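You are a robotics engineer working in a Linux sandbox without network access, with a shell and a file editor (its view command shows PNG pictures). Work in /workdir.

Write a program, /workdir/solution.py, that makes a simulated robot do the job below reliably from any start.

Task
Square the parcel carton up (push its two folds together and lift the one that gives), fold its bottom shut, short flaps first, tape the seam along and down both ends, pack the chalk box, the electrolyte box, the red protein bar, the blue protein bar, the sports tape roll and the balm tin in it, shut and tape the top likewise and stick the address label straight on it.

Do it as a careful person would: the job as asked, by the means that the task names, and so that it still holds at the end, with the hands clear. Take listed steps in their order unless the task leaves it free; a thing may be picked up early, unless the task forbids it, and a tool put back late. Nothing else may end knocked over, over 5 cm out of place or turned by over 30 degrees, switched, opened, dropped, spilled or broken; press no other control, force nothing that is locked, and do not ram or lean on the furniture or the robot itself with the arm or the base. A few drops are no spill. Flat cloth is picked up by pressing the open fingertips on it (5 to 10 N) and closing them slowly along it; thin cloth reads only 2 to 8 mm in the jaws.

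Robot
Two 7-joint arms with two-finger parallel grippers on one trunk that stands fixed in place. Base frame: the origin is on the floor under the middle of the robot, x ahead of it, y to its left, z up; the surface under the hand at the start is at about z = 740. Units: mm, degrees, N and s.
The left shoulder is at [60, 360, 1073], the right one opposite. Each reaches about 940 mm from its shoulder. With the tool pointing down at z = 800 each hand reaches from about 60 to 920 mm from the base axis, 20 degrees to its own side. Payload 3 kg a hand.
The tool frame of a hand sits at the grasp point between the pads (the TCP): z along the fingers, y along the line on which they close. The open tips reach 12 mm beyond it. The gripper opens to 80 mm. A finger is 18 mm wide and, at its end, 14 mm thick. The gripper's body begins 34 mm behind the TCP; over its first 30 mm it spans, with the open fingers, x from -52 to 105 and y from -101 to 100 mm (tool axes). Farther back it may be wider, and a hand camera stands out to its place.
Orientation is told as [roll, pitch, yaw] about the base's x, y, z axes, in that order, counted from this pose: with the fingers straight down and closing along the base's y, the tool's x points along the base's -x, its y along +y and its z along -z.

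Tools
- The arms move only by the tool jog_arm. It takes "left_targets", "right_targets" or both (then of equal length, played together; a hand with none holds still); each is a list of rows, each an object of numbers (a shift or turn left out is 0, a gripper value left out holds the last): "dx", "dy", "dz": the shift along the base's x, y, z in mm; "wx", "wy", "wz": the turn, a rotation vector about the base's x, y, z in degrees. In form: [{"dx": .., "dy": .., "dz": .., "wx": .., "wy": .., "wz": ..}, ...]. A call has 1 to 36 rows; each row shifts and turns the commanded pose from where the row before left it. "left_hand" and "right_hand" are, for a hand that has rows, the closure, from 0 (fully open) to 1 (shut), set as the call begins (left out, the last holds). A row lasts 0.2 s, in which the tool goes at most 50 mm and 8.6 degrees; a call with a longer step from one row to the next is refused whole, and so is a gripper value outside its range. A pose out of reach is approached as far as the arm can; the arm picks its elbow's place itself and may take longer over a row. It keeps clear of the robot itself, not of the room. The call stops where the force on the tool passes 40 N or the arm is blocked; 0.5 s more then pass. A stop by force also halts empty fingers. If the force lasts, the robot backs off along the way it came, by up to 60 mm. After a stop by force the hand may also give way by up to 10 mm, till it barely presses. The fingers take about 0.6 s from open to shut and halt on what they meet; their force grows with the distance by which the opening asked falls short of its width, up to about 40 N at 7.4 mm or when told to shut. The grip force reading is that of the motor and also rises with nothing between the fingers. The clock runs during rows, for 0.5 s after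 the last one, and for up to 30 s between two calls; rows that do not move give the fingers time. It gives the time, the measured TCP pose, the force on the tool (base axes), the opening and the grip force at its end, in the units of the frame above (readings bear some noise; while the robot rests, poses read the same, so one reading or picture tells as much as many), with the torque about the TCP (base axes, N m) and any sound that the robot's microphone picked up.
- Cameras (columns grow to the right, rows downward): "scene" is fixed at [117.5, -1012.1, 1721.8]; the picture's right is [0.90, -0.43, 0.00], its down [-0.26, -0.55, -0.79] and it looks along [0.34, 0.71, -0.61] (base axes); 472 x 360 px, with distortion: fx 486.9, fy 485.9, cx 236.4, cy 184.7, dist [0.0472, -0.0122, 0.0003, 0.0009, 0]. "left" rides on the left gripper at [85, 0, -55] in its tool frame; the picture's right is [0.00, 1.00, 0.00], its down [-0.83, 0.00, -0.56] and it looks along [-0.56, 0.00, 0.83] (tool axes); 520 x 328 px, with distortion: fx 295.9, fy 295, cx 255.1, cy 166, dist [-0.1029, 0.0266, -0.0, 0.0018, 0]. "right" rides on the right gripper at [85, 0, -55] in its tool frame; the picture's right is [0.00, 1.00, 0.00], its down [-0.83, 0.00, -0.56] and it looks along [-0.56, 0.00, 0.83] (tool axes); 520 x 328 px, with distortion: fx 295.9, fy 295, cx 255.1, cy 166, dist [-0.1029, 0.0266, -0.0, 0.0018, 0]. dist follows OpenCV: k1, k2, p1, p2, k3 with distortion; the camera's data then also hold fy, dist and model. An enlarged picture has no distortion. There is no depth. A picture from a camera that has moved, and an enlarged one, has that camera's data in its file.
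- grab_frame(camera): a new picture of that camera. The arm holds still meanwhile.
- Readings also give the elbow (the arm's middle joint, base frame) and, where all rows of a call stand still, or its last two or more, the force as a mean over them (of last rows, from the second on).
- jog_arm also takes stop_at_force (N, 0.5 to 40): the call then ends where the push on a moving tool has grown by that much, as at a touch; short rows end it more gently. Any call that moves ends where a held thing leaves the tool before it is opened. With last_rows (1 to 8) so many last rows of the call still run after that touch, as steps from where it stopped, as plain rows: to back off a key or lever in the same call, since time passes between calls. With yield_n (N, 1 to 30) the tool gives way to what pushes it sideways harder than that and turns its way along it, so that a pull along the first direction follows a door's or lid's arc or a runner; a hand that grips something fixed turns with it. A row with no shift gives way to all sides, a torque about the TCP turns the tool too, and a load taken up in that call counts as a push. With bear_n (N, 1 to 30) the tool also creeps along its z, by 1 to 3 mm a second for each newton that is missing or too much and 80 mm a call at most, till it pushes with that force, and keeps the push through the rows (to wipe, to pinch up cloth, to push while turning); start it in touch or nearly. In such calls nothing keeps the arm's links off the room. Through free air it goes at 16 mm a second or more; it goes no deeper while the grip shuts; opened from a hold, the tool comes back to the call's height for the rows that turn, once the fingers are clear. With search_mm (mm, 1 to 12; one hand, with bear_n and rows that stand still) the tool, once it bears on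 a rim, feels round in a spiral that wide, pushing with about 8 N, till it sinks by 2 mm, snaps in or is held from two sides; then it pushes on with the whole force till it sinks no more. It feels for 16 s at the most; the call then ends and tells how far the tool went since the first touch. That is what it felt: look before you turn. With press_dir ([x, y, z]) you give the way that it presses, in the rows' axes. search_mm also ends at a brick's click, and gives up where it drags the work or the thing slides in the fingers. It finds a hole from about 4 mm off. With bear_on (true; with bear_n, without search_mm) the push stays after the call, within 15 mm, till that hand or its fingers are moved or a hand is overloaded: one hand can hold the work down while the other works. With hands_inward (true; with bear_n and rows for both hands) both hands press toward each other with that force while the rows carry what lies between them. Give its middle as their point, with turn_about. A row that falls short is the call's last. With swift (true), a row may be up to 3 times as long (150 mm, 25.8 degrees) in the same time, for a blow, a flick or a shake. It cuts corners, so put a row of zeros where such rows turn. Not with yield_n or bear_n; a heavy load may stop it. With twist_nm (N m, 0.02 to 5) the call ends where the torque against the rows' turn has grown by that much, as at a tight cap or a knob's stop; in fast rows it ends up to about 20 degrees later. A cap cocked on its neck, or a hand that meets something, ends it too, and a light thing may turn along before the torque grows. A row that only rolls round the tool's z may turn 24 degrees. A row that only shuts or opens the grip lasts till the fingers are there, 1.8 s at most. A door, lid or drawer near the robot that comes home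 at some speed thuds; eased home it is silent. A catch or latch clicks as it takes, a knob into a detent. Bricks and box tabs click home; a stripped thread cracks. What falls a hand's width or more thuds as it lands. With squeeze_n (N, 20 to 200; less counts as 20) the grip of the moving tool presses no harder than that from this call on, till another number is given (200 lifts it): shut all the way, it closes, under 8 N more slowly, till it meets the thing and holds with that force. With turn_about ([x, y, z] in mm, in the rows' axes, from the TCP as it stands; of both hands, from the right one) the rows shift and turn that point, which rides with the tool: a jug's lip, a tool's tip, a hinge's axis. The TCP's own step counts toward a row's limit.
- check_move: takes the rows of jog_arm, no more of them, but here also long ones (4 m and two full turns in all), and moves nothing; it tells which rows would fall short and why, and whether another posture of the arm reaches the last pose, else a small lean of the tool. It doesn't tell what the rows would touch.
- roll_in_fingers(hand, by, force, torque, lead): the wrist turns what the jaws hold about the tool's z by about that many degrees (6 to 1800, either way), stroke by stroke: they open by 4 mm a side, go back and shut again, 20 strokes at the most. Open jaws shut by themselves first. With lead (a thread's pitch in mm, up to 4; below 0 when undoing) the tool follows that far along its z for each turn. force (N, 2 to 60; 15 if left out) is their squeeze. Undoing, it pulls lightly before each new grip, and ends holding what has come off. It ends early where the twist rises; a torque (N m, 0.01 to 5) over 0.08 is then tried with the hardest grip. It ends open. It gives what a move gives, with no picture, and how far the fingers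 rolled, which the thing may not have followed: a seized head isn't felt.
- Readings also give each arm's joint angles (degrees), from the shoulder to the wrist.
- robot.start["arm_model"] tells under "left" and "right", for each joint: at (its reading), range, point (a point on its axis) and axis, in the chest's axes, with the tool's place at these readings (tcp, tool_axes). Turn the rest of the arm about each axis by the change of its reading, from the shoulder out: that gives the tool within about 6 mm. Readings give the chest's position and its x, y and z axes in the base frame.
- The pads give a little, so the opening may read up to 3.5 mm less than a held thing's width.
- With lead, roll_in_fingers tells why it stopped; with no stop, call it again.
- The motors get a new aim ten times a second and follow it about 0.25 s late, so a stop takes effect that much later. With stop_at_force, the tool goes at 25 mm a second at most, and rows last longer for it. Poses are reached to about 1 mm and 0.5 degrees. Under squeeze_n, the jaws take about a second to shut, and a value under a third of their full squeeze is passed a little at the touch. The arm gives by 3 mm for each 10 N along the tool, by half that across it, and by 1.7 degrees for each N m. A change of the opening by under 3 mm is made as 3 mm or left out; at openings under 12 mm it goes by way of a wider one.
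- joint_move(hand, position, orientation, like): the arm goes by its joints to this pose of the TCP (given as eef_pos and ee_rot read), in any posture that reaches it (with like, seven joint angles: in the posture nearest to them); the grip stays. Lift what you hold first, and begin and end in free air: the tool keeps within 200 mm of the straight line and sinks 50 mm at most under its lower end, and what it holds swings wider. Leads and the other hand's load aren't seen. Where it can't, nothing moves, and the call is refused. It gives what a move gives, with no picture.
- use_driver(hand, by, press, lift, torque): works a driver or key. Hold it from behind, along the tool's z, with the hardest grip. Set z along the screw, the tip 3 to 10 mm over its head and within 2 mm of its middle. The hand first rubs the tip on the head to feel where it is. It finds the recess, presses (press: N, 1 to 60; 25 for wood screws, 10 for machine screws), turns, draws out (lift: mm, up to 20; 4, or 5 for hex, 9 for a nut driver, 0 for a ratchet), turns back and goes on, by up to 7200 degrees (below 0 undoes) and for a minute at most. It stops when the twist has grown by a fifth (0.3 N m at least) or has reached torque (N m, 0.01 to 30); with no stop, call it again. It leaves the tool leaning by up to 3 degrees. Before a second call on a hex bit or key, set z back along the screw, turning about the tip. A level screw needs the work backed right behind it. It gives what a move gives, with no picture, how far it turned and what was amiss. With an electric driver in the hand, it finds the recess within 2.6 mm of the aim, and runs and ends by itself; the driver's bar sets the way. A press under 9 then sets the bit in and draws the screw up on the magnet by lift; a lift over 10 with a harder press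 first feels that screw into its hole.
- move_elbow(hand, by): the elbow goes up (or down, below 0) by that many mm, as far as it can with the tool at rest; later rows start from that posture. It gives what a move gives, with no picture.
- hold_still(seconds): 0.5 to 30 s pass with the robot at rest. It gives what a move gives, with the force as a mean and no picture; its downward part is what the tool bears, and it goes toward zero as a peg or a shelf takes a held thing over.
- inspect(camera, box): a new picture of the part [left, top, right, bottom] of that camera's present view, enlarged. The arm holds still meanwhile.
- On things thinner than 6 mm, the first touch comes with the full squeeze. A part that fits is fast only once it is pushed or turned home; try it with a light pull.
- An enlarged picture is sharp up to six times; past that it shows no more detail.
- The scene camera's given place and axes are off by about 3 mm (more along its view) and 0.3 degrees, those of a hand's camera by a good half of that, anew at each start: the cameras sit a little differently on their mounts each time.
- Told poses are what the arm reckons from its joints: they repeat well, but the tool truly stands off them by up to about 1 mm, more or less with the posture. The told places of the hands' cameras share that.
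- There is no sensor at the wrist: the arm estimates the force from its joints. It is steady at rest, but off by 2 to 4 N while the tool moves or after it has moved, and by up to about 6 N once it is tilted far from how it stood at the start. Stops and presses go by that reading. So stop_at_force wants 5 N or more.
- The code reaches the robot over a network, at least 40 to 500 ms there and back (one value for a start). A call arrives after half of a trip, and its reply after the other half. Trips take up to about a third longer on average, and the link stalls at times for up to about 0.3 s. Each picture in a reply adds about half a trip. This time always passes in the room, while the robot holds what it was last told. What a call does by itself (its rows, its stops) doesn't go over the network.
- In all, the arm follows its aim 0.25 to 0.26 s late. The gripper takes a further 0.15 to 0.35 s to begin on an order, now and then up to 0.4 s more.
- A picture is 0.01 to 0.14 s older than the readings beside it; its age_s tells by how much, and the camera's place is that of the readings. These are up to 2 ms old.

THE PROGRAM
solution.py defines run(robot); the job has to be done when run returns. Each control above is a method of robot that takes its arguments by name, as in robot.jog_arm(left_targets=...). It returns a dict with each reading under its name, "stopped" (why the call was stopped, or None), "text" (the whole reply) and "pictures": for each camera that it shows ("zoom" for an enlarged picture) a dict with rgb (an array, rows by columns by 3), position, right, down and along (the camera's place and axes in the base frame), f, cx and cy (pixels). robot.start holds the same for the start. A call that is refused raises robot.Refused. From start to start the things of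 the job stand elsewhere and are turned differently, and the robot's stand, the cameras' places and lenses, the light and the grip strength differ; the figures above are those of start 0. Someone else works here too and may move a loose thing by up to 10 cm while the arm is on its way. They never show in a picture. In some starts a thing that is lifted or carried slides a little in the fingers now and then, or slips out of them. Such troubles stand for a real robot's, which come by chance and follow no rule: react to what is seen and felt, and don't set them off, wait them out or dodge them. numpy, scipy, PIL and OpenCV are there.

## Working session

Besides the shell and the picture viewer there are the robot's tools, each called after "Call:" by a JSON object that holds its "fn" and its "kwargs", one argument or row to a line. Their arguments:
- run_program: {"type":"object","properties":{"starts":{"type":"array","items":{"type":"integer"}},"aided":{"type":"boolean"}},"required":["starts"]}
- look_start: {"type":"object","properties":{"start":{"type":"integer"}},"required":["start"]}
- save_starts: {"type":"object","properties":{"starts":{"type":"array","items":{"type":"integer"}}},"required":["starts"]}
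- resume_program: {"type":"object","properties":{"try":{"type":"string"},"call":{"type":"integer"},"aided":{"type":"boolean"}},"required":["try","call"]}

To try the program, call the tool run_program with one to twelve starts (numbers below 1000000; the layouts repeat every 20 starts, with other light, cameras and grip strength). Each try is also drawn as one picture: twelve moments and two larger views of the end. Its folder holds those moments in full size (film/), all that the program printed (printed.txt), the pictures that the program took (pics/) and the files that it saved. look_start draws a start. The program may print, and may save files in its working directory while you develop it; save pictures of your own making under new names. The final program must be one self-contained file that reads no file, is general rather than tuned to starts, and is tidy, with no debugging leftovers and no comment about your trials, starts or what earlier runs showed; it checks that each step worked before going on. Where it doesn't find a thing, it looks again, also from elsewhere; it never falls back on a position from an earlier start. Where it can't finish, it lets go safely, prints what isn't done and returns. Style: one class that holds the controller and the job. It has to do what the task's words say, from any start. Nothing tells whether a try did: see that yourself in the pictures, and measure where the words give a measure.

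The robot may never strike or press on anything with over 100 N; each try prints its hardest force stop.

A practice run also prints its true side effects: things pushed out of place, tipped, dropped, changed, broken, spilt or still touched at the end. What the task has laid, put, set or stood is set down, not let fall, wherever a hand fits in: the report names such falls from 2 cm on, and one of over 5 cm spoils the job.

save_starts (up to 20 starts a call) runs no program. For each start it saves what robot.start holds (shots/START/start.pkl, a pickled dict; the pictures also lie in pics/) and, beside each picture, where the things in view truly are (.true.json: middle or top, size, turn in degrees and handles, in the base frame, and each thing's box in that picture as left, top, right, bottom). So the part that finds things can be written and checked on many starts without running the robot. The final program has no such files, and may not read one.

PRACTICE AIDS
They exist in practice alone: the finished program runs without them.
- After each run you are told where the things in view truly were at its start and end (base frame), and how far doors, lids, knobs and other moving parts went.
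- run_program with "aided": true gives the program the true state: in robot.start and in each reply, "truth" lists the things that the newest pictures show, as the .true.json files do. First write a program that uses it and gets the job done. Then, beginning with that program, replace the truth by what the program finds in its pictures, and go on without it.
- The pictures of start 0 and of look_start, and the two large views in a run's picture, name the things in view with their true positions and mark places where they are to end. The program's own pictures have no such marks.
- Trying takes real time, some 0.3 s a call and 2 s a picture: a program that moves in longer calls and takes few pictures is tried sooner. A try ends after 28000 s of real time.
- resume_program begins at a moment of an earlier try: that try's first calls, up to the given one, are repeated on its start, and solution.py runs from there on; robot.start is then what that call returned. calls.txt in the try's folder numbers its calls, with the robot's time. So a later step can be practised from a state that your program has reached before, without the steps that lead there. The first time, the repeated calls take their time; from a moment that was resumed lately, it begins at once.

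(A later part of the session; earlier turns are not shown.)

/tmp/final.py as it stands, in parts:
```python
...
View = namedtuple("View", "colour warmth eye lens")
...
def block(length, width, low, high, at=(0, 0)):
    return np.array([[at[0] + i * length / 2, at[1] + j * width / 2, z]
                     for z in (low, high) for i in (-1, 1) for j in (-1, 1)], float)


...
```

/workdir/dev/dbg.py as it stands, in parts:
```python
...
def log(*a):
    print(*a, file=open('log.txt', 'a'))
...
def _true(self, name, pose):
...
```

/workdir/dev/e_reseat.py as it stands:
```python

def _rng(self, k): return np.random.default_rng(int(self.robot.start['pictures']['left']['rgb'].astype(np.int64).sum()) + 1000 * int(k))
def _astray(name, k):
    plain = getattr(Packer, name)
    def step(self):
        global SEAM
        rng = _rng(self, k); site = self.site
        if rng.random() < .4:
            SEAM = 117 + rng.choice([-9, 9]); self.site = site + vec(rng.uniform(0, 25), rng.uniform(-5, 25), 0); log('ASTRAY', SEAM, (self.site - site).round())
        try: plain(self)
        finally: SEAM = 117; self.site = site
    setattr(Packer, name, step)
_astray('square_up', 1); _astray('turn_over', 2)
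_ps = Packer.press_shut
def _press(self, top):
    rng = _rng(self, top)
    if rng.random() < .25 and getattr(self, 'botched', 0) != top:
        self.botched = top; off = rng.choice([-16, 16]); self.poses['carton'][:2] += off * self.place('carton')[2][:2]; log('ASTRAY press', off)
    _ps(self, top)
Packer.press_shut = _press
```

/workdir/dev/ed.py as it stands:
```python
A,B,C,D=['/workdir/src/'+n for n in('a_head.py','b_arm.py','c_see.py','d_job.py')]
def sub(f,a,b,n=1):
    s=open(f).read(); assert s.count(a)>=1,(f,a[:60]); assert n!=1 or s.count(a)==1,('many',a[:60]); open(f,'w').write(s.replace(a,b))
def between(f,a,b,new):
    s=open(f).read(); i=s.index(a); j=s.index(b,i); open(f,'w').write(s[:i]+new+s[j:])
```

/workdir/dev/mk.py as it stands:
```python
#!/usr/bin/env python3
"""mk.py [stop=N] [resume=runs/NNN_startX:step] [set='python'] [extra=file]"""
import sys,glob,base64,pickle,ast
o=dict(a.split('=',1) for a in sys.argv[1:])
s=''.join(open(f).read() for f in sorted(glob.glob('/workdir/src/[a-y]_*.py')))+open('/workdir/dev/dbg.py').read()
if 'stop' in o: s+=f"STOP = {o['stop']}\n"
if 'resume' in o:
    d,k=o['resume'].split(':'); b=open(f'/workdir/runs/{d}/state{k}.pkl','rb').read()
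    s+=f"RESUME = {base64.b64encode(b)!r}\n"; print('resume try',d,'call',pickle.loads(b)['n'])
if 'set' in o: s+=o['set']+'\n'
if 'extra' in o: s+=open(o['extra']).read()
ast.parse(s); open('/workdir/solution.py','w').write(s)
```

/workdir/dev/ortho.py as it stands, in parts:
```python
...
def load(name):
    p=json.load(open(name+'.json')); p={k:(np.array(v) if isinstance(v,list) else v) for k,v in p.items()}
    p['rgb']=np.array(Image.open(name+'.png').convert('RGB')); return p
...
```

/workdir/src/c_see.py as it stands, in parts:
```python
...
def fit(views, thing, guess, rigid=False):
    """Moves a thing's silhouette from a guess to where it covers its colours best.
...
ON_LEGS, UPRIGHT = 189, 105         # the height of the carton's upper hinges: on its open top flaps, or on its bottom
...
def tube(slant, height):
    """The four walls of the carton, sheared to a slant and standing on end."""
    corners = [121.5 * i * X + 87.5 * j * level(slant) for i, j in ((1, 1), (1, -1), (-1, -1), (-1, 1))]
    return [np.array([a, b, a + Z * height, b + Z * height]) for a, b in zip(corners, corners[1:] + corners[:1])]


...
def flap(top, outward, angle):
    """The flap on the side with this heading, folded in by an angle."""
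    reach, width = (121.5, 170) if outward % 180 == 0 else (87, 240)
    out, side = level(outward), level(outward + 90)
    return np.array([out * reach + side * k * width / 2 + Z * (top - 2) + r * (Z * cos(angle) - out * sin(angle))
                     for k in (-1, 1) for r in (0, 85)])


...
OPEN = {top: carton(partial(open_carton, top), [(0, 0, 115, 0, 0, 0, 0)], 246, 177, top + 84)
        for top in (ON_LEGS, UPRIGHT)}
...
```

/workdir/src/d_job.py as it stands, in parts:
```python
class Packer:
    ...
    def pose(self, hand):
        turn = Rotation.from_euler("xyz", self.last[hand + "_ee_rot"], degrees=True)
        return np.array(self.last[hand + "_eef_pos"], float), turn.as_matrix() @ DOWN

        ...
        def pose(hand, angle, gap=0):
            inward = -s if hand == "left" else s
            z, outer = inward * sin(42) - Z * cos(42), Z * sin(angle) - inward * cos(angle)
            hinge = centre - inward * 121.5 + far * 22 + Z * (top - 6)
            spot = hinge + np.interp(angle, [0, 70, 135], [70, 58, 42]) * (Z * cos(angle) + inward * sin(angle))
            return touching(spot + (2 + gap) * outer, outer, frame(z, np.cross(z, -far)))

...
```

```bash
cd /workdir && sed -n 1,190p src/c_see.py
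```

```text
# ---- seeing ----

TINTS = {   # log(red / green) and log(blue / green), once the camera's cast is taken out
    "table": [(-0.22, 0.115), (-0.29, 0.14)],
    "grey": [(0, 0)],
    "card": [(0.19, -0.275), (0.25, -0.4)],
    "red": [(0.3, 0), (0.6, 0), (1, -0.05)],
    "green": [(-0.25, -0.2), (-0.5, -0.35), (-0.8, -0.6)],
    "blue": [(-0.25, 0.3), (-0.45, 0.48), (-0.75, 0.58)],
    "purple": [(0.2, 0.3), (0.28, 0.6)],
    "yellow": [(0.12, -0.6), (0.17, -0.9), (0.2, -1.4)],
    "orange": [(0.35, -0.6), (0.42, -0.85)],
    "white": [], "black": [], "hidden": []}
COLOURS = list(TINTS)
FINGER = [block(25, 21, -12, 13, (0, 7)), np.vstack([block(25, 18, -12, 0, (0, 10)), block(28, 28, -40, -25, (0, 18))])]


def tints(picture):
    """A picture's lens, and the tint and the lightness of each pixel once it is freed of distortion."""
    K = np.array([[picture["f"], 0, picture["cx"]], [0, picture["fy"], picture["cy"]], [0, 0, 1]])
    rgb = cv2.undistort(picture["rgb"], K, np.array(picture["dist"]))
    logs = np.log(cv2.GaussianBlur(rgb.astype(np.float32), (0, 0), 0.9) + 4)
    return K, logs[..., ::2] - logs[..., 1:2], logs[..., 1]


def rise(profile):
    """Where a profile rises most steeply."""
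    slope = np.gradient(profile)
    around = np.argmax(slope[3:-3]) + np.arange(7)
    return np.average(around, weights=slope[around].clip(0) ** 2 + 1e-9)


def calibrate(pictures):
    """A hand camera's colour cast, the table's lightness in it, and how far it sits off its given place.

    The pictures show the table, which is their coldest colour, and the wide open fingers with their dark tips.
    """
    lenses, tint, light = map(np.array, zip(*map(tints, pictures)))
    warmth = tint[..., 0] - tint[..., 1]
    table = abs(warmth - np.percentile(warmth, 20)) < 0.1
    (f, _, cx), (_, _, cy) = lenses[0][:2]
    mean = np.exp(light).mean(0)

    def span(centre, a, b):
        return slice(int(centre + f * a), int(centre + f * b))

    rows, left, right = span(cy, 0.23, 0.345), span(cx, -0.44, -0.31), span(cx, 0.31, 0.45)
    top = rows.start + np.mean([rise(-mean[rows, span(cx, a, a + 0.05)].mean(1)) for a in (-0.5, 0.45)])
    profile = mean[span(top, 0.065, 0.1)].mean(0)
    left, right = left.start + rise(profile[left]), right.start + rise(-profile[right])
    depth = 75.8 * f / (right - left)
    off = vec((cx - (left + right) / 2) * depth / f, 26.9 - (top - cy) * (depth - 3) / f, 100 - depth)
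    return np.median(tint[table], axis=0) - TINTS["table"][0], np.median(light[table]), off * (abs(off).max() < 6)


def sort_colours(picture, calibration, hand, opening):
    """A view: the picture of a hand at a pose, with each pixel sorted under one of the colours."""
    cast, lightness, off = calibration
    K, tint, light = tints(picture)
    kinds, samples = zip(*[(k, t) for k, name in enumerate(COLOURS) for t in TINTS[name]])
    colour = np.array(kinds, np.uint8)[((tint[:, :, None] - cast - samples) ** 2).sum(3).argmin(2)]
    grey = colour == COLOURS.index("grey")
    colour[grey & (light > lightness + 0.3)] = COLOURS.index("white")
    dark = light + tint[..., 0].clip(0) < lightness - 1.5
    colour[dark | grey & (light < lightness - 0.6)] = COLOURS.index("black")
    axes = np.array([picture["right"], picture["down"], picture["along"]])
    view = View(colour, tint[..., 0] - tint[..., 1], picture["position"] + off @ axes, K @ axes)
    for side in (1, -1):
        for part in FINGER:
            outline = project(view, hand[0] + ((part + Y * opening / 2) * (1, side, 1)) @ hand[1].T)
            cv2.fillConvexPoly(colour, cv2.convexHull(outline.astype(np.int32)), COLOURS.index("hidden"))
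    return view


def carried(view, now, then):
    """A hand's view, as if the hand and what it holds were still at an earlier pose."""
    turn = then[1] @ now[1].T
    return view._replace(eye=then[0] + turn @ (view.eye - now[0]), lens=view.lens @ turn.T)


def project(view, points):
    p = (points - view.eye) @ view.lens.T
    return p[..., :2] / np.maximum(p[..., 2:], 5)


def ground(view, pixels, height):
    """Where the rays of these pixels meet the level at a height over the table."""
    rays = np.c_[pixels, np.ones(len(pixels))] @ np.linalg.inv(view.lens).T
    return view.eye + rays * (TABLE + height - view.eye[2]) / np.minimum(rays[:, 2:], -0.05)


def sight_line(view, pose):
    """The lowest points of the line from the middle of a pose to a view's eye."""
    foot = vec(*pose[:2], TABLE + 8)
    return foot + np.outer(range(0, 50, 8), (view.eye - foot) / (view.eye - foot)[2])


def shows(view, *colours):
    return np.isin(view.colour, [COLOURS.index(c) for c in colours])


def patches(view, colours, height, least, most):
    """The places, at a height, of the largest patches in these colours whose area in square mm lies in a range."""
    mask = cv2.morphologyEx(shows(view, *colours).astype(np.uint8), cv2.MORPH_OPEN, np.ones((3, 3)))
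    stats, middles = cv2.connectedComponentsWithStats(mask)[2:]
    places = ground(view, middles[1:], height)
    areas = stats[1:, 4] * abs(np.cross(*[ground(view, middles[1:] + d, height) - places for d in np.eye(2)])[:, 2])
    return [places[k] for k in np.argsort(-areas) if least < areas[k] < most][:8]


def silhouette(view, parts, pose):
    """A window of a view around convex parts at a pose, and how far they cover each pixel in it, up to 255."""
    outlines = [project(view, placed(part, pose)) for part in parts]
    points, size = np.vstack(outlines), view.colour.shape[::-1]
    low = np.clip(points.min(0) - 8, 0, np.subtract(size, 1)).astype(int)
    high = np.clip(points.max(0) + 9, low + 1, size).astype(int)
    cover = np.zeros((high - low)[::-1], np.uint8)
    for outline in outlines:
        cv2.fillConvexPoly(cover, cv2.convexHull(((outline - low) * 16).astype(np.int32)), 255, cv2.LINE_AA, 4)
    return np.s_[low[1]:high[1], low[0]:high[0]], cover


def share(view, parts, pose, *colours):
    """How much of what is seen of convex parts at a pose shows these colours."""
    window, cover = silhouette(view, parts, pose)
    seen = (cover > 127) & ~shows(view, "hidden")[window]
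    return shows(view, *colours)[window][seen].sum() / (seen.sum() + 20)


def taped(view, stations, pose):
    """How much warmer the carton's colour is on the seam's line than beside it, at (along, height) stations."""
    points = [[(along, across, height) for across in (-58, -46, -12, -6, 6, 12, 46, 58)] for along, height in stations]
    warmth = cv2.remap(view.warmth, project(view, placed(points, pose)).astype(np.float32), None, cv2.INTER_LINEAR)
    return warmth[:, 2:6].mean(1) - warmth[:, [0, 1, 6, 7]].mean(1)


def fit(views, thing, guess, rigid=False):
    """Moves a thing's silhouette from a guess to where it covers its colours best.

    Gives the quality of the match, up to 1, and the pose; what follows the yaw in it are the shape's arguments,
    which a rigid fit leaves as they are.
    """
    values = np.array([thing.weights[c] for c in COLOURS], np.float32)
    evidence = [cv2.GaussianBlur(values[view.colour], (0, 0), 1) for view in views]

    def cost(free):
        pose = np.r_[free, guess[len(free):]]
        parts = thing.shape(*pose[3:])
        found = [silhouette(view, parts, pose) for view in views]
        return abs(pose - guess).sum() - sum((e[w] * cover).sum() for e, (w, cover) in zip(evidence, found)) / 255

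    free = vec(*guess[:3 if rigid else None])
    for size in (12, -6, 3, -1.5):
        simplex = free + size * np.vstack([0 * free, np.eye(len(free))])
        free = minimize(cost, free, method="Nelder-Mead",
                        options=dict(initial_simplex=simplex, xatol=abs(size) / 12, fatol=np.inf)).x
    pose = np.r_[free, guess[len(free):]]
    right = wrong = 0
    for view, e in zip(views, evidence):
        window, cover = silhouette(view, thing.shape(*pose[3:]), pose)
        inside = cover > 127
        ring = (cv2.dilate(cover, np.ones((15, 15))) > 127) & (cv2.dilate(cover, np.ones((3, 3))) < 128)
        right += e[window][inside].clip(0).sum()
        wrong += -e[window][inside].clip(None, 0).sum() + e[window][ring].clip(0).sum()
    return right / (right + wrong + 40), pose


def search(view, thing):
    """All matches of a thing in a view, as fit gives them; a small thing must be in full view and lie on the table."""
    matches = []
    for place in patches(view, *thing.patch):
        for start in thing.starts:
            quality, pose = fit([view], thing, np.r_[place[:2] + start[:2], start[2:]])
            if thing.ground:
                points = project(view, placed(np.vstack(thing.shape()), pose))
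                whole = points.min() > 0 and (points < view.colour.shape[::-1]).all()
                window, cover = silhouette(view, thing.shape(), pose)
                hidden, floor = shows(view, "hidden")[window], shows(view, "table", "card")[window]
                beside = (cover < 128) & ~hidden
                quality *= whole * (hidden[cover > 127].sum() < 0.2 * (cover > 127).sum())
                quality *= min(1, floor[beside].sum() / (beside.sum() + 1) / thing.ground)
            for part, *colours in thing.marks:
                quality *= min(1, 2 * share(view, [part], pose, *colours))
            matches.append((quality, pose))
    return matches


def table_corners(views):
    """The near right and the far left corner of the table, as far as views show it within reach."""
```

```bash
cd /workdir && sed -n 205,360p src/c_see.py; for s in 191 194 196 197 198 202; do echo "-- $s"; sed -n '/== fold the top/,/short #/p' runs/098_start$s/log.txt | cut -c1-130 | grep -v plan | head -7; done
```

```text
GUN_TOOL = rot(Y, -24) @ np.diag([1.0, -1.0, -1.0])
GUN_HULL = np.vstack([disc(116, 0, 58, (35, 8.5))[::3], block(26, 26, 0, 56, GUN_ROLLER[:2]),
                      [(-155, -17, 12), (-100, -17, 12), (90, -20, 0)]])
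GUN_HAND = GUN_GRIP + hull(50) @ GUN_TOOL.T
BRACE_POSTURE = (-30, 42, 65, 105, -3, 68, -116)
TAPE_POSTURE = (-86, 58, 98, 131, -112, 16, 70)
PARK_POSTURE = (10, -38, -4, 135, 6, 78, -64)

# The items go on two piles, one on each side of the seam: floor is the height that one lies at, middle and reach
# are how far its middle and the TCP are off the seam, and tilt is how far the fingers lean toward the near wall.
ITEMS = {
    "chalk box": Item(70, 50, 34, "white", 1, 4, 46, 23, -3),
    "electrolyte box": Item(82, 46, 26, "green", -1, 4, 38, 38, 12),
    "red protein bar": Item(90, 32, 19, "red", -1, 30, 36, 37, 12),
    "blue protein bar": Item(90, 32, 19, "blue", -1, 49, 36, 37, 12),
    "sports tape roll": Item(52, 52, 25, "purple", 1, 38, 40, 36, 10),
    "balm tin": Item(52, 52, 22, "yellow", 1, 63, 40, 38, 12)}


def weights(rest, **given):
    """How much each colour speaks for a thing."""
    return {**dict.fromkeys(COLOURS, rest), "table": -1, "hidden": 0, **given}


def tube(slant, height):
    """The four walls of the carton, sheared to a slant and standing on end."""
    corners = [121.5 * i * X + 87.5 * j * level(slant) for i, j in ((1, 1), (1, -1), (-1, -1), (-1, 1))]
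    return [np.array([a, b, a + Z * height, b + Z * height]) for a, b in zip(corners, corners[1:] + corners[:1])]


def lying_tube(slant):
    return [wall[:, [0, 2, 1]] + (0, -135.5, 1.5 + 87.5 * sin(slant)) for wall in tube(slant, 271)]


def flap(top, outward, angle):
    """The flap on the side with this heading, folded in by an angle."""
    reach, width = (121.5, 170) if outward % 180 == 0 else (87, 240)
    out, side = level(outward), level(outward + 90)
    return np.array([out * reach + side * k * width / 2 + Z * (top - 2) + r * (Z * cos(angle) - out * sin(angle))
                     for k in (-1, 1) for r in (0, 85)])


def open_carton(top, *angles):
    """The walls, with the near and the far flap and, if there are four angles, the left and the right one."""
    return [block(246, 177, 0, top - 2)] + [flap(top, *both) for both in zip((90, 270, 0, 180), angles)]


def carton(shape, starts, length, width, height):
    return Thing(shape, weights(-0.2, card=1, orange=0.3, yellow=0), (["card"], height / 2, 15000, 1e6), starts,
                 [(0, 0, length / 2, width / 2, 0, height, 0)], 0, 0.85)


def item(it, on_edge=False):
    round_one = it.length == it.width
    part = disc(it.length, 0, it.height) if round_one else block(it.length, it.width, 0, it.height)
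    body = (0, 0, it.length / 2, it.height) if round_one else (it.length / 2, it.width / 2, 0, it.height)
    if on_edge:
        part, body = part[:, [0, 2, 1]] + (0, -it.height / 2, it.width / 2), (it.length / 2, it.height / 2, 0, it.width)
    printed = dict(white=0, grey=int(it.colour == "white"), black=0)
    return Thing(lambda: [part], weights(-1, **{**printed, it.colour: 1}), ([it.colour], it.height / 2, 300, 12000),
                 [(0, 0, yaw) for yaw in ((0,) if round_one and not on_edge else (0, 60, 120))],
                 [(0, 0, *body, 0)], 0.6, 0.76 if it.colour == "white" else 0.65)


def barrier(height):
    """All that lies to the right of a line, up to a height."""
    return Thing(None, None, None, [], [(0, -500, 2000, 500, 0, height, 0)], 0, 0)


def around(x, y):
    """Guesses for a thing's pose at any yaw, from a patch that lies at this place on it."""
    return [(*-placed((x, y, 0), (0, 0, yaw))[:2], yaw) for yaw in range(0, 360, 45)]


def fallen_gun(handle, bodies, least, *marks):
    x, y, height = handle.mean(0)
    return Thing(lambda: [handle], weights(-1, red=1), (["red"], height, 1000, 9000), around(x, y), bodies, 0.01, least,
                 marks)


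FLAT = carton(lambda: [block(410, 101, 0, 9), block(404, 271, 0, 9)], [(0, 0, -90)], 410, 271, 12)
LYING_TUBE = carton(lying_tube, [(0, 0, -90, 45)], 370, 271, 150)
STANDING_TUBE = carton(partial(tube, height=271), [(0, 0, 115, 50), (0, 0, 115, 90)], 330, 180, 271)
ON_ITS_SIDE = carton(lambda: [block(246, 189, 0, 177)], [(0, 0, -70)], 246, 189, 177)
OPEN = {top: carton(partial(open_carton, top), [(0, 0, 115, 0, 0, 0, 0)], 246, 177, top + 84)
        for top in (ON_LEGS, UPRIGHT)}
HALF_OPEN = {top: thing._replace(starts=[(0, 0, 115, 0, 0)]) for top, thing in OPEN.items()}
SHUT = {top: carton(lambda top=top: [block(246, 177, 0, top)], [(0, 0, 115)], 246, 177, top) for top in OPEN}
THINGS = {
    "carton": FLAT,
    "tape gun": Thing(lambda: [disc(75, 53, 54, (35, 8.5)), block(130, 21, 12, 46, (-87, -17.5))],
                      weights(-0.5, red=1), (["red"], 53, 3000, 9000), [(-35, -8, 0)],
                      [(-88, -17.5, 65, 11, 0, 46, 0), (35, 8.5, 0, 0, 55, 56, 0), (135, -42, 8, 8, 12, 55, 0)],
                      0.2, 0.85),
    "label": Thing(lambda: [block(114, 76, 75, 75)], weights(-1, white=1, grey=-0.1), (["white"], 75, 3000, 12000),
                   [(0, 0, 0)], [(26, 0, 59, 60, 0, 75, 0), (0, 0, 57, 38, 0, 75, 0)], 0.05, 0.9),
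    "leaflet": Thing(lambda: [np.vstack([block(0, 420, 0, 0, (-96, 0)), block(0, 420, 265, 265)])],
                     weights(0, white=1, card=0.5, orange=0.5), (["white"], 0, 15000, 1e6), [(0, 0, 0)],
                     [(0, 0, 96, 215, 0, 265, 0.36)], 0, 0.92),
    **{name: item(it) for name, it in ITEMS.items()},
    "left bench": barrier(170), "right bench": barrier(170), "wall": barrier(2000)}

OVERTURNED = fallen_gun(
    block(118, 21, 12, 46, (-93, 17.5)), [(x, -y, *size) for x, y, *size in THINGS["tape gun"].bodies], 0.58,
    (block(110, 36, 57, 57, (30, 2)), "grey", "white"), (block(44, 14, 50, 50, (35, -48)), "orange", "red"))
ON_EDGE = fallen_gun(
    block(126, 34, 10, 32, (-88, 0)), [(35, 0, 55, 28, 0, 105, 0), (0, 0, 155, 28, 0, 60, 0)], 0.76,
    (block(70, 36, 90, 90, (35, 0)), "orange"), (block(30, 30, 105, 105, (35, 0)), "orange", "card"))
NOSE_DOWN = fallen_gun(
    block(126, 34, 7, 28, (-88, 0)) @ rot(Y, 50).T + Z * 87,
    [(-68, 0, 25, 28, 0, 200, 0), (25, 0, 118, 28, 0, 125, 0)], 0.76, (block(70, 36, 60, 60, (85, 0)), "orange"))
FORMS = {   # how a thing may lie after a fall; the first is the right way
    "tape gun": [THINGS["tape gun"]._replace(starts=around(35, 8.5) + around(-10, 0), least=0.75),
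                 OVERTURNED, ON_EDGE, NOSE_DOWN],
    **{name: [THINGS[name], item(it, True)] for name, it in ITEMS.items()}}
HELD_GUN = THINGS["tape gun"]._replace(shape=lambda sag: [part - Z * sag for part in THINGS["tape gun"].shape()])
STUCK_LABEL = THINGS["label"]._replace(shape=lambda: [block(114, 76, UPRIGHT, UPRIGHT)])

SURVEY = [((480, 400), (480, -400)), ((760, 380), (740, -80)), ((700, 60), (700, -460))]   # for each hand to look at
LEFT_SHOULDER = vec(60, 360, 1073)
BEST_SITE = vec(520, -20, TABLE)
OUTLINE = np.vstack([block(246, width, 0, 0) for width in (177, 90, 0)] + [block(120, 177, 0, 0)])
WORK_ROOM = np.vstack([   # the outermost places of the carton and of the hands at work on it, in its axes
    block(364, 132, 0, 0), block(310, 166, 0, 0), block(250, 196, 0, 0), block(120, 196, 0, 0),
    *[block(60, width, 42, 42, (-200, 0)) for width in (60, 140, 210)],
    [(-262, -88, 55), (-275, 112, 65), (-387, -95, 111), (-376, -148, 217), (-251, -189, 182), (-175, -189, 160),
     (-124, -189, 207), (48, -206, 113)]])
SEAM = 117                          # the heading of the seam that suits both arms
RAKES = [(180, 30, False), (180, 22, True), (90, 22, True), (-90, 22, True)]    # leans, from a stroke's heading


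def grips(name, pose):
    """The ways to take an item at a pose by its narrow sides."""
    it = ITEMS[name]
    ways = [level(pose[2] + turn) for turn in range(0, 360, 180 if it.length > it.width else 30)]
    middle = vec(*pose[:2], TABLE + max(it.height - 4, 17))
    return [(middle - toward * (it.middle - it.reach), lean(toward, it.tilt)) for toward in ways]


def by_the_end(pose, camera_behind):
    """The grip on the end of the overturned gun's handle."""
    return placed((-135, 17.5, 29), pose), lean(level(pose[2]), 25, camera_behind)


def leeway(name, pose, sites, seam=SEAM, work=WORK_ROOM, form=OPEN[UPRIGHT]):
    """How far a thing at a pose keeps from the work at each site, and the hand that takes it from the carton there."""
    hand = placed(GUN_HAND, pose)
    if name in ITEMS:
        middle = placed(Z * 20, pose)
        leaning = lean(unit((middle - LEFT_SHOULDER) * (1, 1, 0)), 20)
        hand = np.vstack([placed(disc(190, 60, 60)[:18], pose),
                          *[wrist((middle, tool), LEFT_SHOULDER) for tool in (DOWN, leaning)]])
    hand = hand - sites[:, None] * (1, 1, 0)
    return np.minimum(distance(sites[:, None] + work @ rot(Z, seam).T, THINGS[name].bodies, pose).min(1) - 5,
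                      distance(hand, form.bodies, (0, 0, seam)).min(1) - 5)
-- 191
== fold the top shut step 14 #530 t947
152   see OPEN105 q0.97 [542, -36, 118, -1, 1, 3, 4] err 3.0 0.4 0.3 
153   see OPEN105 q0.98 [541, -37, 117, -1, 1, 3, 4] err 2.3 -0.3 -1.0 
154 short #547 t972 [617, 1, 792] -63.0 90 ltf=120 rtf=120 L [1,-9,6] o0.0 m47 R [-3,4,4] o0.0 m64
-- 194
== fold the top shut step 14 #478 t868
138   see OPEN105 q0.98 [491, -41, 118, -1, 1, 4, 6] err 2.3 2.8 1.0 
139   see OPEN105 q0.97 [491, -44, 118, -1, 1, 4, 6] err 1.9 -0.2 0.9 
140 short #495 t892 [567, -5, 792] -62.0 90 ltf=120 rtf=120 L [4,-6,0] o0.0 m32 R [-3,5,4] o0.0 m56
-- 196
== fold the top shut step 14 #577 t1138
166   see OPEN105 q0.97 [527, -1, 109, 0, 1, 5, 5] err 1.7 0.5 nan 
167   see OPEN105 q0.96 [531, 0, 108, 0, 1, 5, 5] err 5.5 1.5 -0.2 
168 pinched #594 t1163 [608, 25, 792] -72.0 90  L [2,0,2] o3.2 m36 R [0,-3,1] o3.2 m50
169 square #599 t1174 [592, 18, 792] -63.0 90  L [1,0,0] o40.2 m37 R [0,-2,0] o40.2 m53
170   see OPEN105 q0.98 [517, -21, 117, 1, 2, 4, 5] err 1.4 0.9 0.6 
171   see OPEN105 q0.98 [516, -22, 117, 1, 2, 4, 5] err 1.5 -0.5 -0.2 
-- 197
== fold the top shut step 14 #491 t976
146   see OPEN105 q0.97 [539, -3, 126, 1, 1, 3, 6] err 0.1 -0.2 -0.1 
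147   see OPEN105 q0.96 [542, -1, 126, 1, 1, 3, 6] err 2.6 1.8 0.4 
148 pinched #508 t1002 [609, 48, 792] -54.0 90  L [0,0,-2] o3.2 m34 R [1,2,2] o3.2 m61
149 square #513 t1012 [605, 18, 792] -63.0 90  L [1,0,0] o40.3 m39 R [1,0,2] o40.3 m55
150   see OPEN105 q0.97 [528, -22, 118, 0, 2, 3, 6] err 0.9 0.3 0.7 
151   see OPEN105 q0.98 [529, -22, 117, 0, 2, 3, 6] err 1.5 -0.2 0.5 
-- 198
== fold the top shut step 14 #523 t994
156   see OPEN105 q0.98 [538, -46, 118, 0, 2, 5, 4] err 3.1 -0.6 0.2 
157   see OPEN105 q0.98 [537, -47, 117, 0, 2, 5, 4] err 1.9 -1.0 -0.6 
158 short #540 t1018 [614, -9, 792] -63.0 90 ltf=120 rtf=120 L [5,-6,4] o0.0 m45 R [-3,4,5] o0.0 m64
-- 202
== fold the top shut step 14 #487 t960
137   see OPEN105 q0.98 [586, -19, 117, 0, 2, 4, 3] err 0.7 1.1 0.1 
138   see OPEN105 q0.97 [586, -21, 118, 0, 2, 4, 3] err 1.0 -0.0 0.2 
139 short #504 t987 [663, 19, 792] -63.0 90 ktf=-3 ltf=120 rtf=120 L [6,-5,5] o0.0 m50 R [-2,3,3] o0.0 m57
```

View /workdir/runs/098_start205/s035_carton.png

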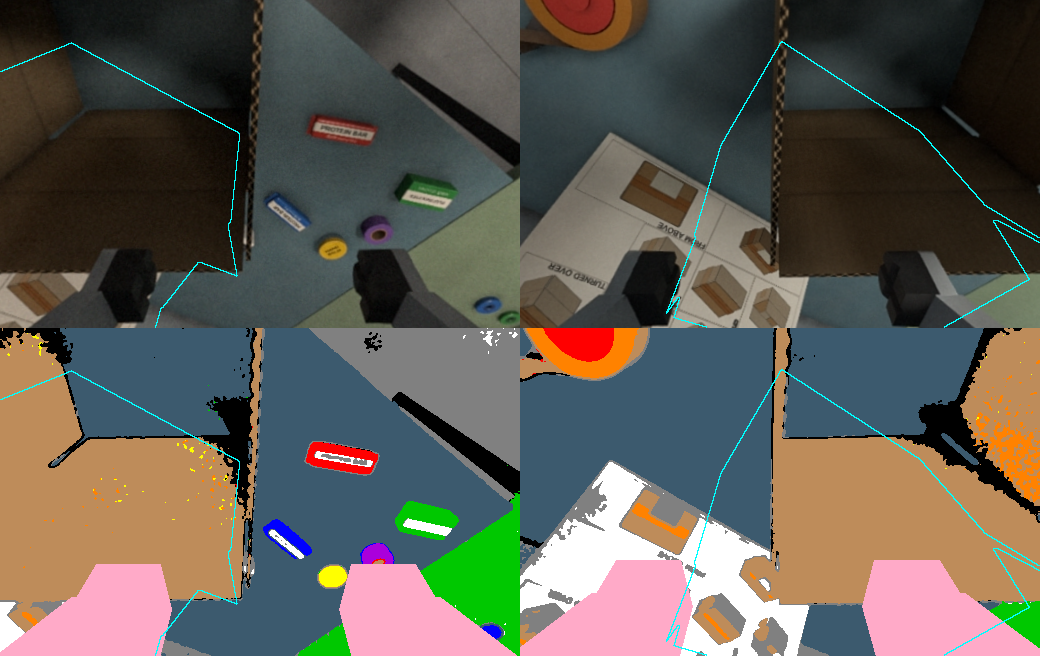

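```bash
cd /workdir && cat > /tmp/e1.py <<'EOF'
exec(open('/workdir/dev/ed.py').read())
sub(C,'''    return [block(246, 177, 0, top - 2)] + [flap(top, *both) for both in zip((90, 270, 0, 180), angles)]
''','''    see_through = top == ON_LEGS and len(angles) == 4
    walls = tube(90, top - 2) if see_through else [block(246, 177, 0, top - 2)]
    return walls + [flap(top, *both) for both in zip((90, 270, 0, 180), angles)]
''')
sub(C,'''                quality *= min(1, floor[beside].sum() / (beside.sum() + 1) / thing.ground)
''','''                quality *= min(1, floor[beside].sum() / (beside.sum() + 1) / thing.ground)
            else:
                quality *= abs(pose[2] - start[2]) < 60
''')
EOF
python3 /tmp/e1.py; cat > dev/t_open.py <<'EOF'
import glob,pickle,sys
from multiprocessing import Pool
src=''.join(open(f).read() for f in sorted(glob.glob('/workdir/src/[a-y]_*.py')))+open('/workdir/dev/dbg.py').read()
exec(src)
OLD=OPEN[ON_LEGS]._replace(shape=lambda *a:[block(246,177,0,ON_LEGS-2)]+[flap(ON_LEGS,*b) for b in zip((90,270,0,180),a)])
class S: pass
def one(f):
    d=pickle.load(open(f,'rb'))
    if d['name']!='carton' or d['shape']!='OPEN189' or abs(d['before'][3:]).max()>12: return None
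    views=[View(*v) for v in d['views']]; s=S(); s.truths=d['truth']; s.things={'carton':OPEN[ON_LEGS]}
    rigid=bool(abs(d['before'][3:]).max()>0)
    out=f[14:]+' '+'NR'[rigid]
    for th in (OLD,OPEN[ON_LEGS]):
        q,p=fit(views,th,d['before'],rigid); out+=' | %.2f %s %s'%(q,_true(s,'carton',p)[4:],'' if rigid else p[3:].round().astype(int))
    return out
fs=[]
for r in sys.argv[1:]:
    for d in sorted(glob.glob(f'/workdir/runs/{r}*')):
        ks=[int(l.split()[0]) for l in open(d+'/log.txt') if 'see OPEN189' in l][:2]
        fs+=[f'{d}/s{k:03d}.pkl' for k in ks]
with Pool(8) as P:
    for o in P.map(one,fs):
        if o: print(o)
EOF
python3 dev/t_open.py 098 097_start18
```

```text
098_start190/s040.pkl N | 0.99 0.9 0.1 -0.9 [ 1 -1 -2  7] | 0.99 0.5 -0.4 -0.8 [ 1 -1 -2  7]
098_start190/s041.pkl R | 0.68 2.7 -0.4 -0.7  | 0.96 2.9 -1.6 -1.0 
098_start191/s049.pkl N | 0.99 2.0 -1.3 1.2 [-2  0  0  6] | 0.99 1.2 -1.7 0.8 [-1  0  0  6]
098_start191/s050.pkl R | 0.98 2.4 -2.2 0.1  | 0.99 2.6 -2.6 0.0 
098_start192/s034.pkl N | 0.99 1.1 0.0 0.1 [ 1 -1 -1  8] | 0.99 0.6 -0.5 -0.2 [ 1  0 -1  7]
098_start192/s035.pkl R | 0.70 6.3 2.5 -2.0  | 0.95 2.9 -0.5 -1.7 
098_start193/s049.pkl N | 0.99 0.8 -4.5 -0.4 [ 2 -1 -2  9] | 0.99 0.4 -4.9 -0.4 [ 2 -2 -2  9]
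098_start193/s050.pkl R | 0.70 2.1 -2.5 -3.6  | 0.95 0.9 -3.4 -3.1 
098_start194/s037.pkl N | 0.98 2.0 -0.0 1.6 [-1  0  3  6] | 0.99 1.5 -0.1 1.5 [-1  0  4  6]
098_start194/s038.pkl R | 0.98 2.8 -2.5 -0.3  | 0.99 3.3 -2.1 -0.4 
098_start195/s042.pkl N | 0.98 -1.5 -1.9 0.3 [0 0 2 7] | 0.99 -1.7 -2.4 0.3 [0 0 2 7]
098_start195/s043.pkl R | 0.70 6.2 3.3 -3.1  | 0.95 1.4 -0.5 -1.5 
098_start196/s039.pkl N | 0.99 1.3 -1.6 0.6 [ 1 -1  0  8] | 0.99 0.5 -2.0 0.3 [ 2 -1 -1  8]
098_start196/s040.pkl R | 0.98 1.3 -3.1 -0.1  | 0.99 1.7 -3.0 -0.3 
098_start197/s037.pkl N | 0.98 1.5 -2.1 0.7 [-2  1  1  6] | 0.99 0.8 -2.3 0.5 [-1  1  1  6]
098_start197/s038.pkl R | 0.98 1.2 -3.7 -0.4  | 0.99 1.5 -2.7 -0.4 
098_start198/s055.pkl N | 0.99 2.8 -2.0 0.7 [-1  0  1  7] | 0.99 2.4 -2.4 0.6 [0 0 1 8]
098_start198/s056.pkl R | 0.98 2.3 -2.7 -0.4  | 0.99 2.5 -2.6 -0.6 
098_start202/s034.pkl N | 0.99 0.2 -1.5 1.0 [0 0 3 7] | 0.99 -0.4 -1.4 0.7 [0 0 3 6]
098_start202/s035.pkl R | 0.98 2.1 -1.5 -0.4  | 0.98 2.4 -1.8 -0.3 
098_start205/s034.pkl N | 0.99 -1.5 -0.3 -1.1 [-1 -1  3  6] | 0.99 -1.7 -0.4 -0.8 [ 0 -1  3  6]
098_start205/s035.pkl R | 0.69 0.9 -0.3 -2.3  | 0.95 -0.2 -0.7 -2.6 
098_start208/s032.pkl N | 0.99 0.4 -2.0 -1.6 [ 1 -1 -2  7] | 0.99 0.1 -2.4 -1.3 [ 2 -1 -1  7]
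098_start208/s033.pkl R | 0.69 4.7 -0.5 -3.4  | 0.96 2.2 -2.6 -2.9 
097_start180/s044.pkl N | 0.99 -1.2 -0.9 0.5 [ 0 -1  3  5] | 0.99 -1.7 -1.4 0.2 [ 0 -1  3  5]
097_start180/s045.pkl R | 0.98 -0.6 -2.9 0.4  | 0.99 -0.2 -3.2 0.3 
097_start181/s049.pkl N | 0.99 1.9 -0.3 0.4 [0 1 4 5] | 0.99 1.3 -0.5 0.1 [0 1 3 5]
097_start181/s050.pkl R | 0.98 1.9 -1.4 -0.8  | 0.99 2.0 -1.5 -0.9 
097_start182/s034.pkl N | 0.99 0.6 0.8 1.5 [-1  0  1  6] | 0.99 0.0 0.5 1.3 [-1  0  1  7]
097_start182/s035.pkl R | 0.98 1.3 -1.2 0.6  | 0.98 2.1 -0.7 0.6 
097_start183/s041.pkl N | 0.99 2.6 -1.1 0.5 [0 0 0 7] | 0.99 2.2 -1.0 0.4 [0 0 1 7]
097_start183/s042.pkl R | 0.98 3.1 -1.8 -0.7  | 0.99 3.3 -1.9 -0.6 
097_start184/s039.pkl N | 0.98 3.4 -0.6 1.4 [-1  1 -1  8] | 0.98 2.8 -0.7 1.1 [-1  0  0  8]
097_start184/s040.pkl R | 0.98 2.3 -1.0 -0.7  | 0.98 2.6 -0.8 -0.9 
097_start185/s034.pkl N | 0.99 2.2 -0.3 1.3 [0 1 2 7] | 0.99 1.7 -0.6 1.1 [0 0 3 7]
097_start185/s035.pkl R | 0.98 2.8 -2.3 -0.5  | 0.99 3.3 -2.3 -0.2 
097_start186/s037.pkl N | 0.99 1.6 -1.9 0.6 [ 0 -1  2  6] | 0.99 0.8 -2.4 0.3 [ 1 -1  2  6]
097_start186/s038.pkl R | 0.98 0.5 -2.5 -0.3  | 0.99 1.2 -2.2 -0.5 
097_start187/s038.pkl N | 0.98 3.0 1.2 1.7 [0 0 0 6] | 0.98 2.3 1.0 1.5 [ 1 -1  0  6]
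097_start187/s039.pkl R | 0.99 1.7 -3.4 0.3  | 0.99 2.2 -3.1 0.4 
097_start188/s032.pkl N | 0.98 2.4 -1.8 0.9 [0 1 0 5] | 0.99 1.8 -1.7 0.7 [0 1 0 6]
097_start188/s033.pkl R | 0.99 1.0 -2.6 -0.2  | 0.99 1.3 -2.5 -0.2 
097_start189/s047.pkl N | 0.98 3.8 -2.2 2.2 [-1  0  2  6] | 0.98 3.6 -2.2 2.1 [-1  0  2  6]
097_start189/s048.pkl R | 0.99 1.9 -3.4 -0.2  | 0.99 2.5 -3.4 -0.0 
```

```bash
cd /workdir && python3 dev/mk.py set='MAXT=8' extra=dev/e_reseat.py
```

```text
(no output)
```

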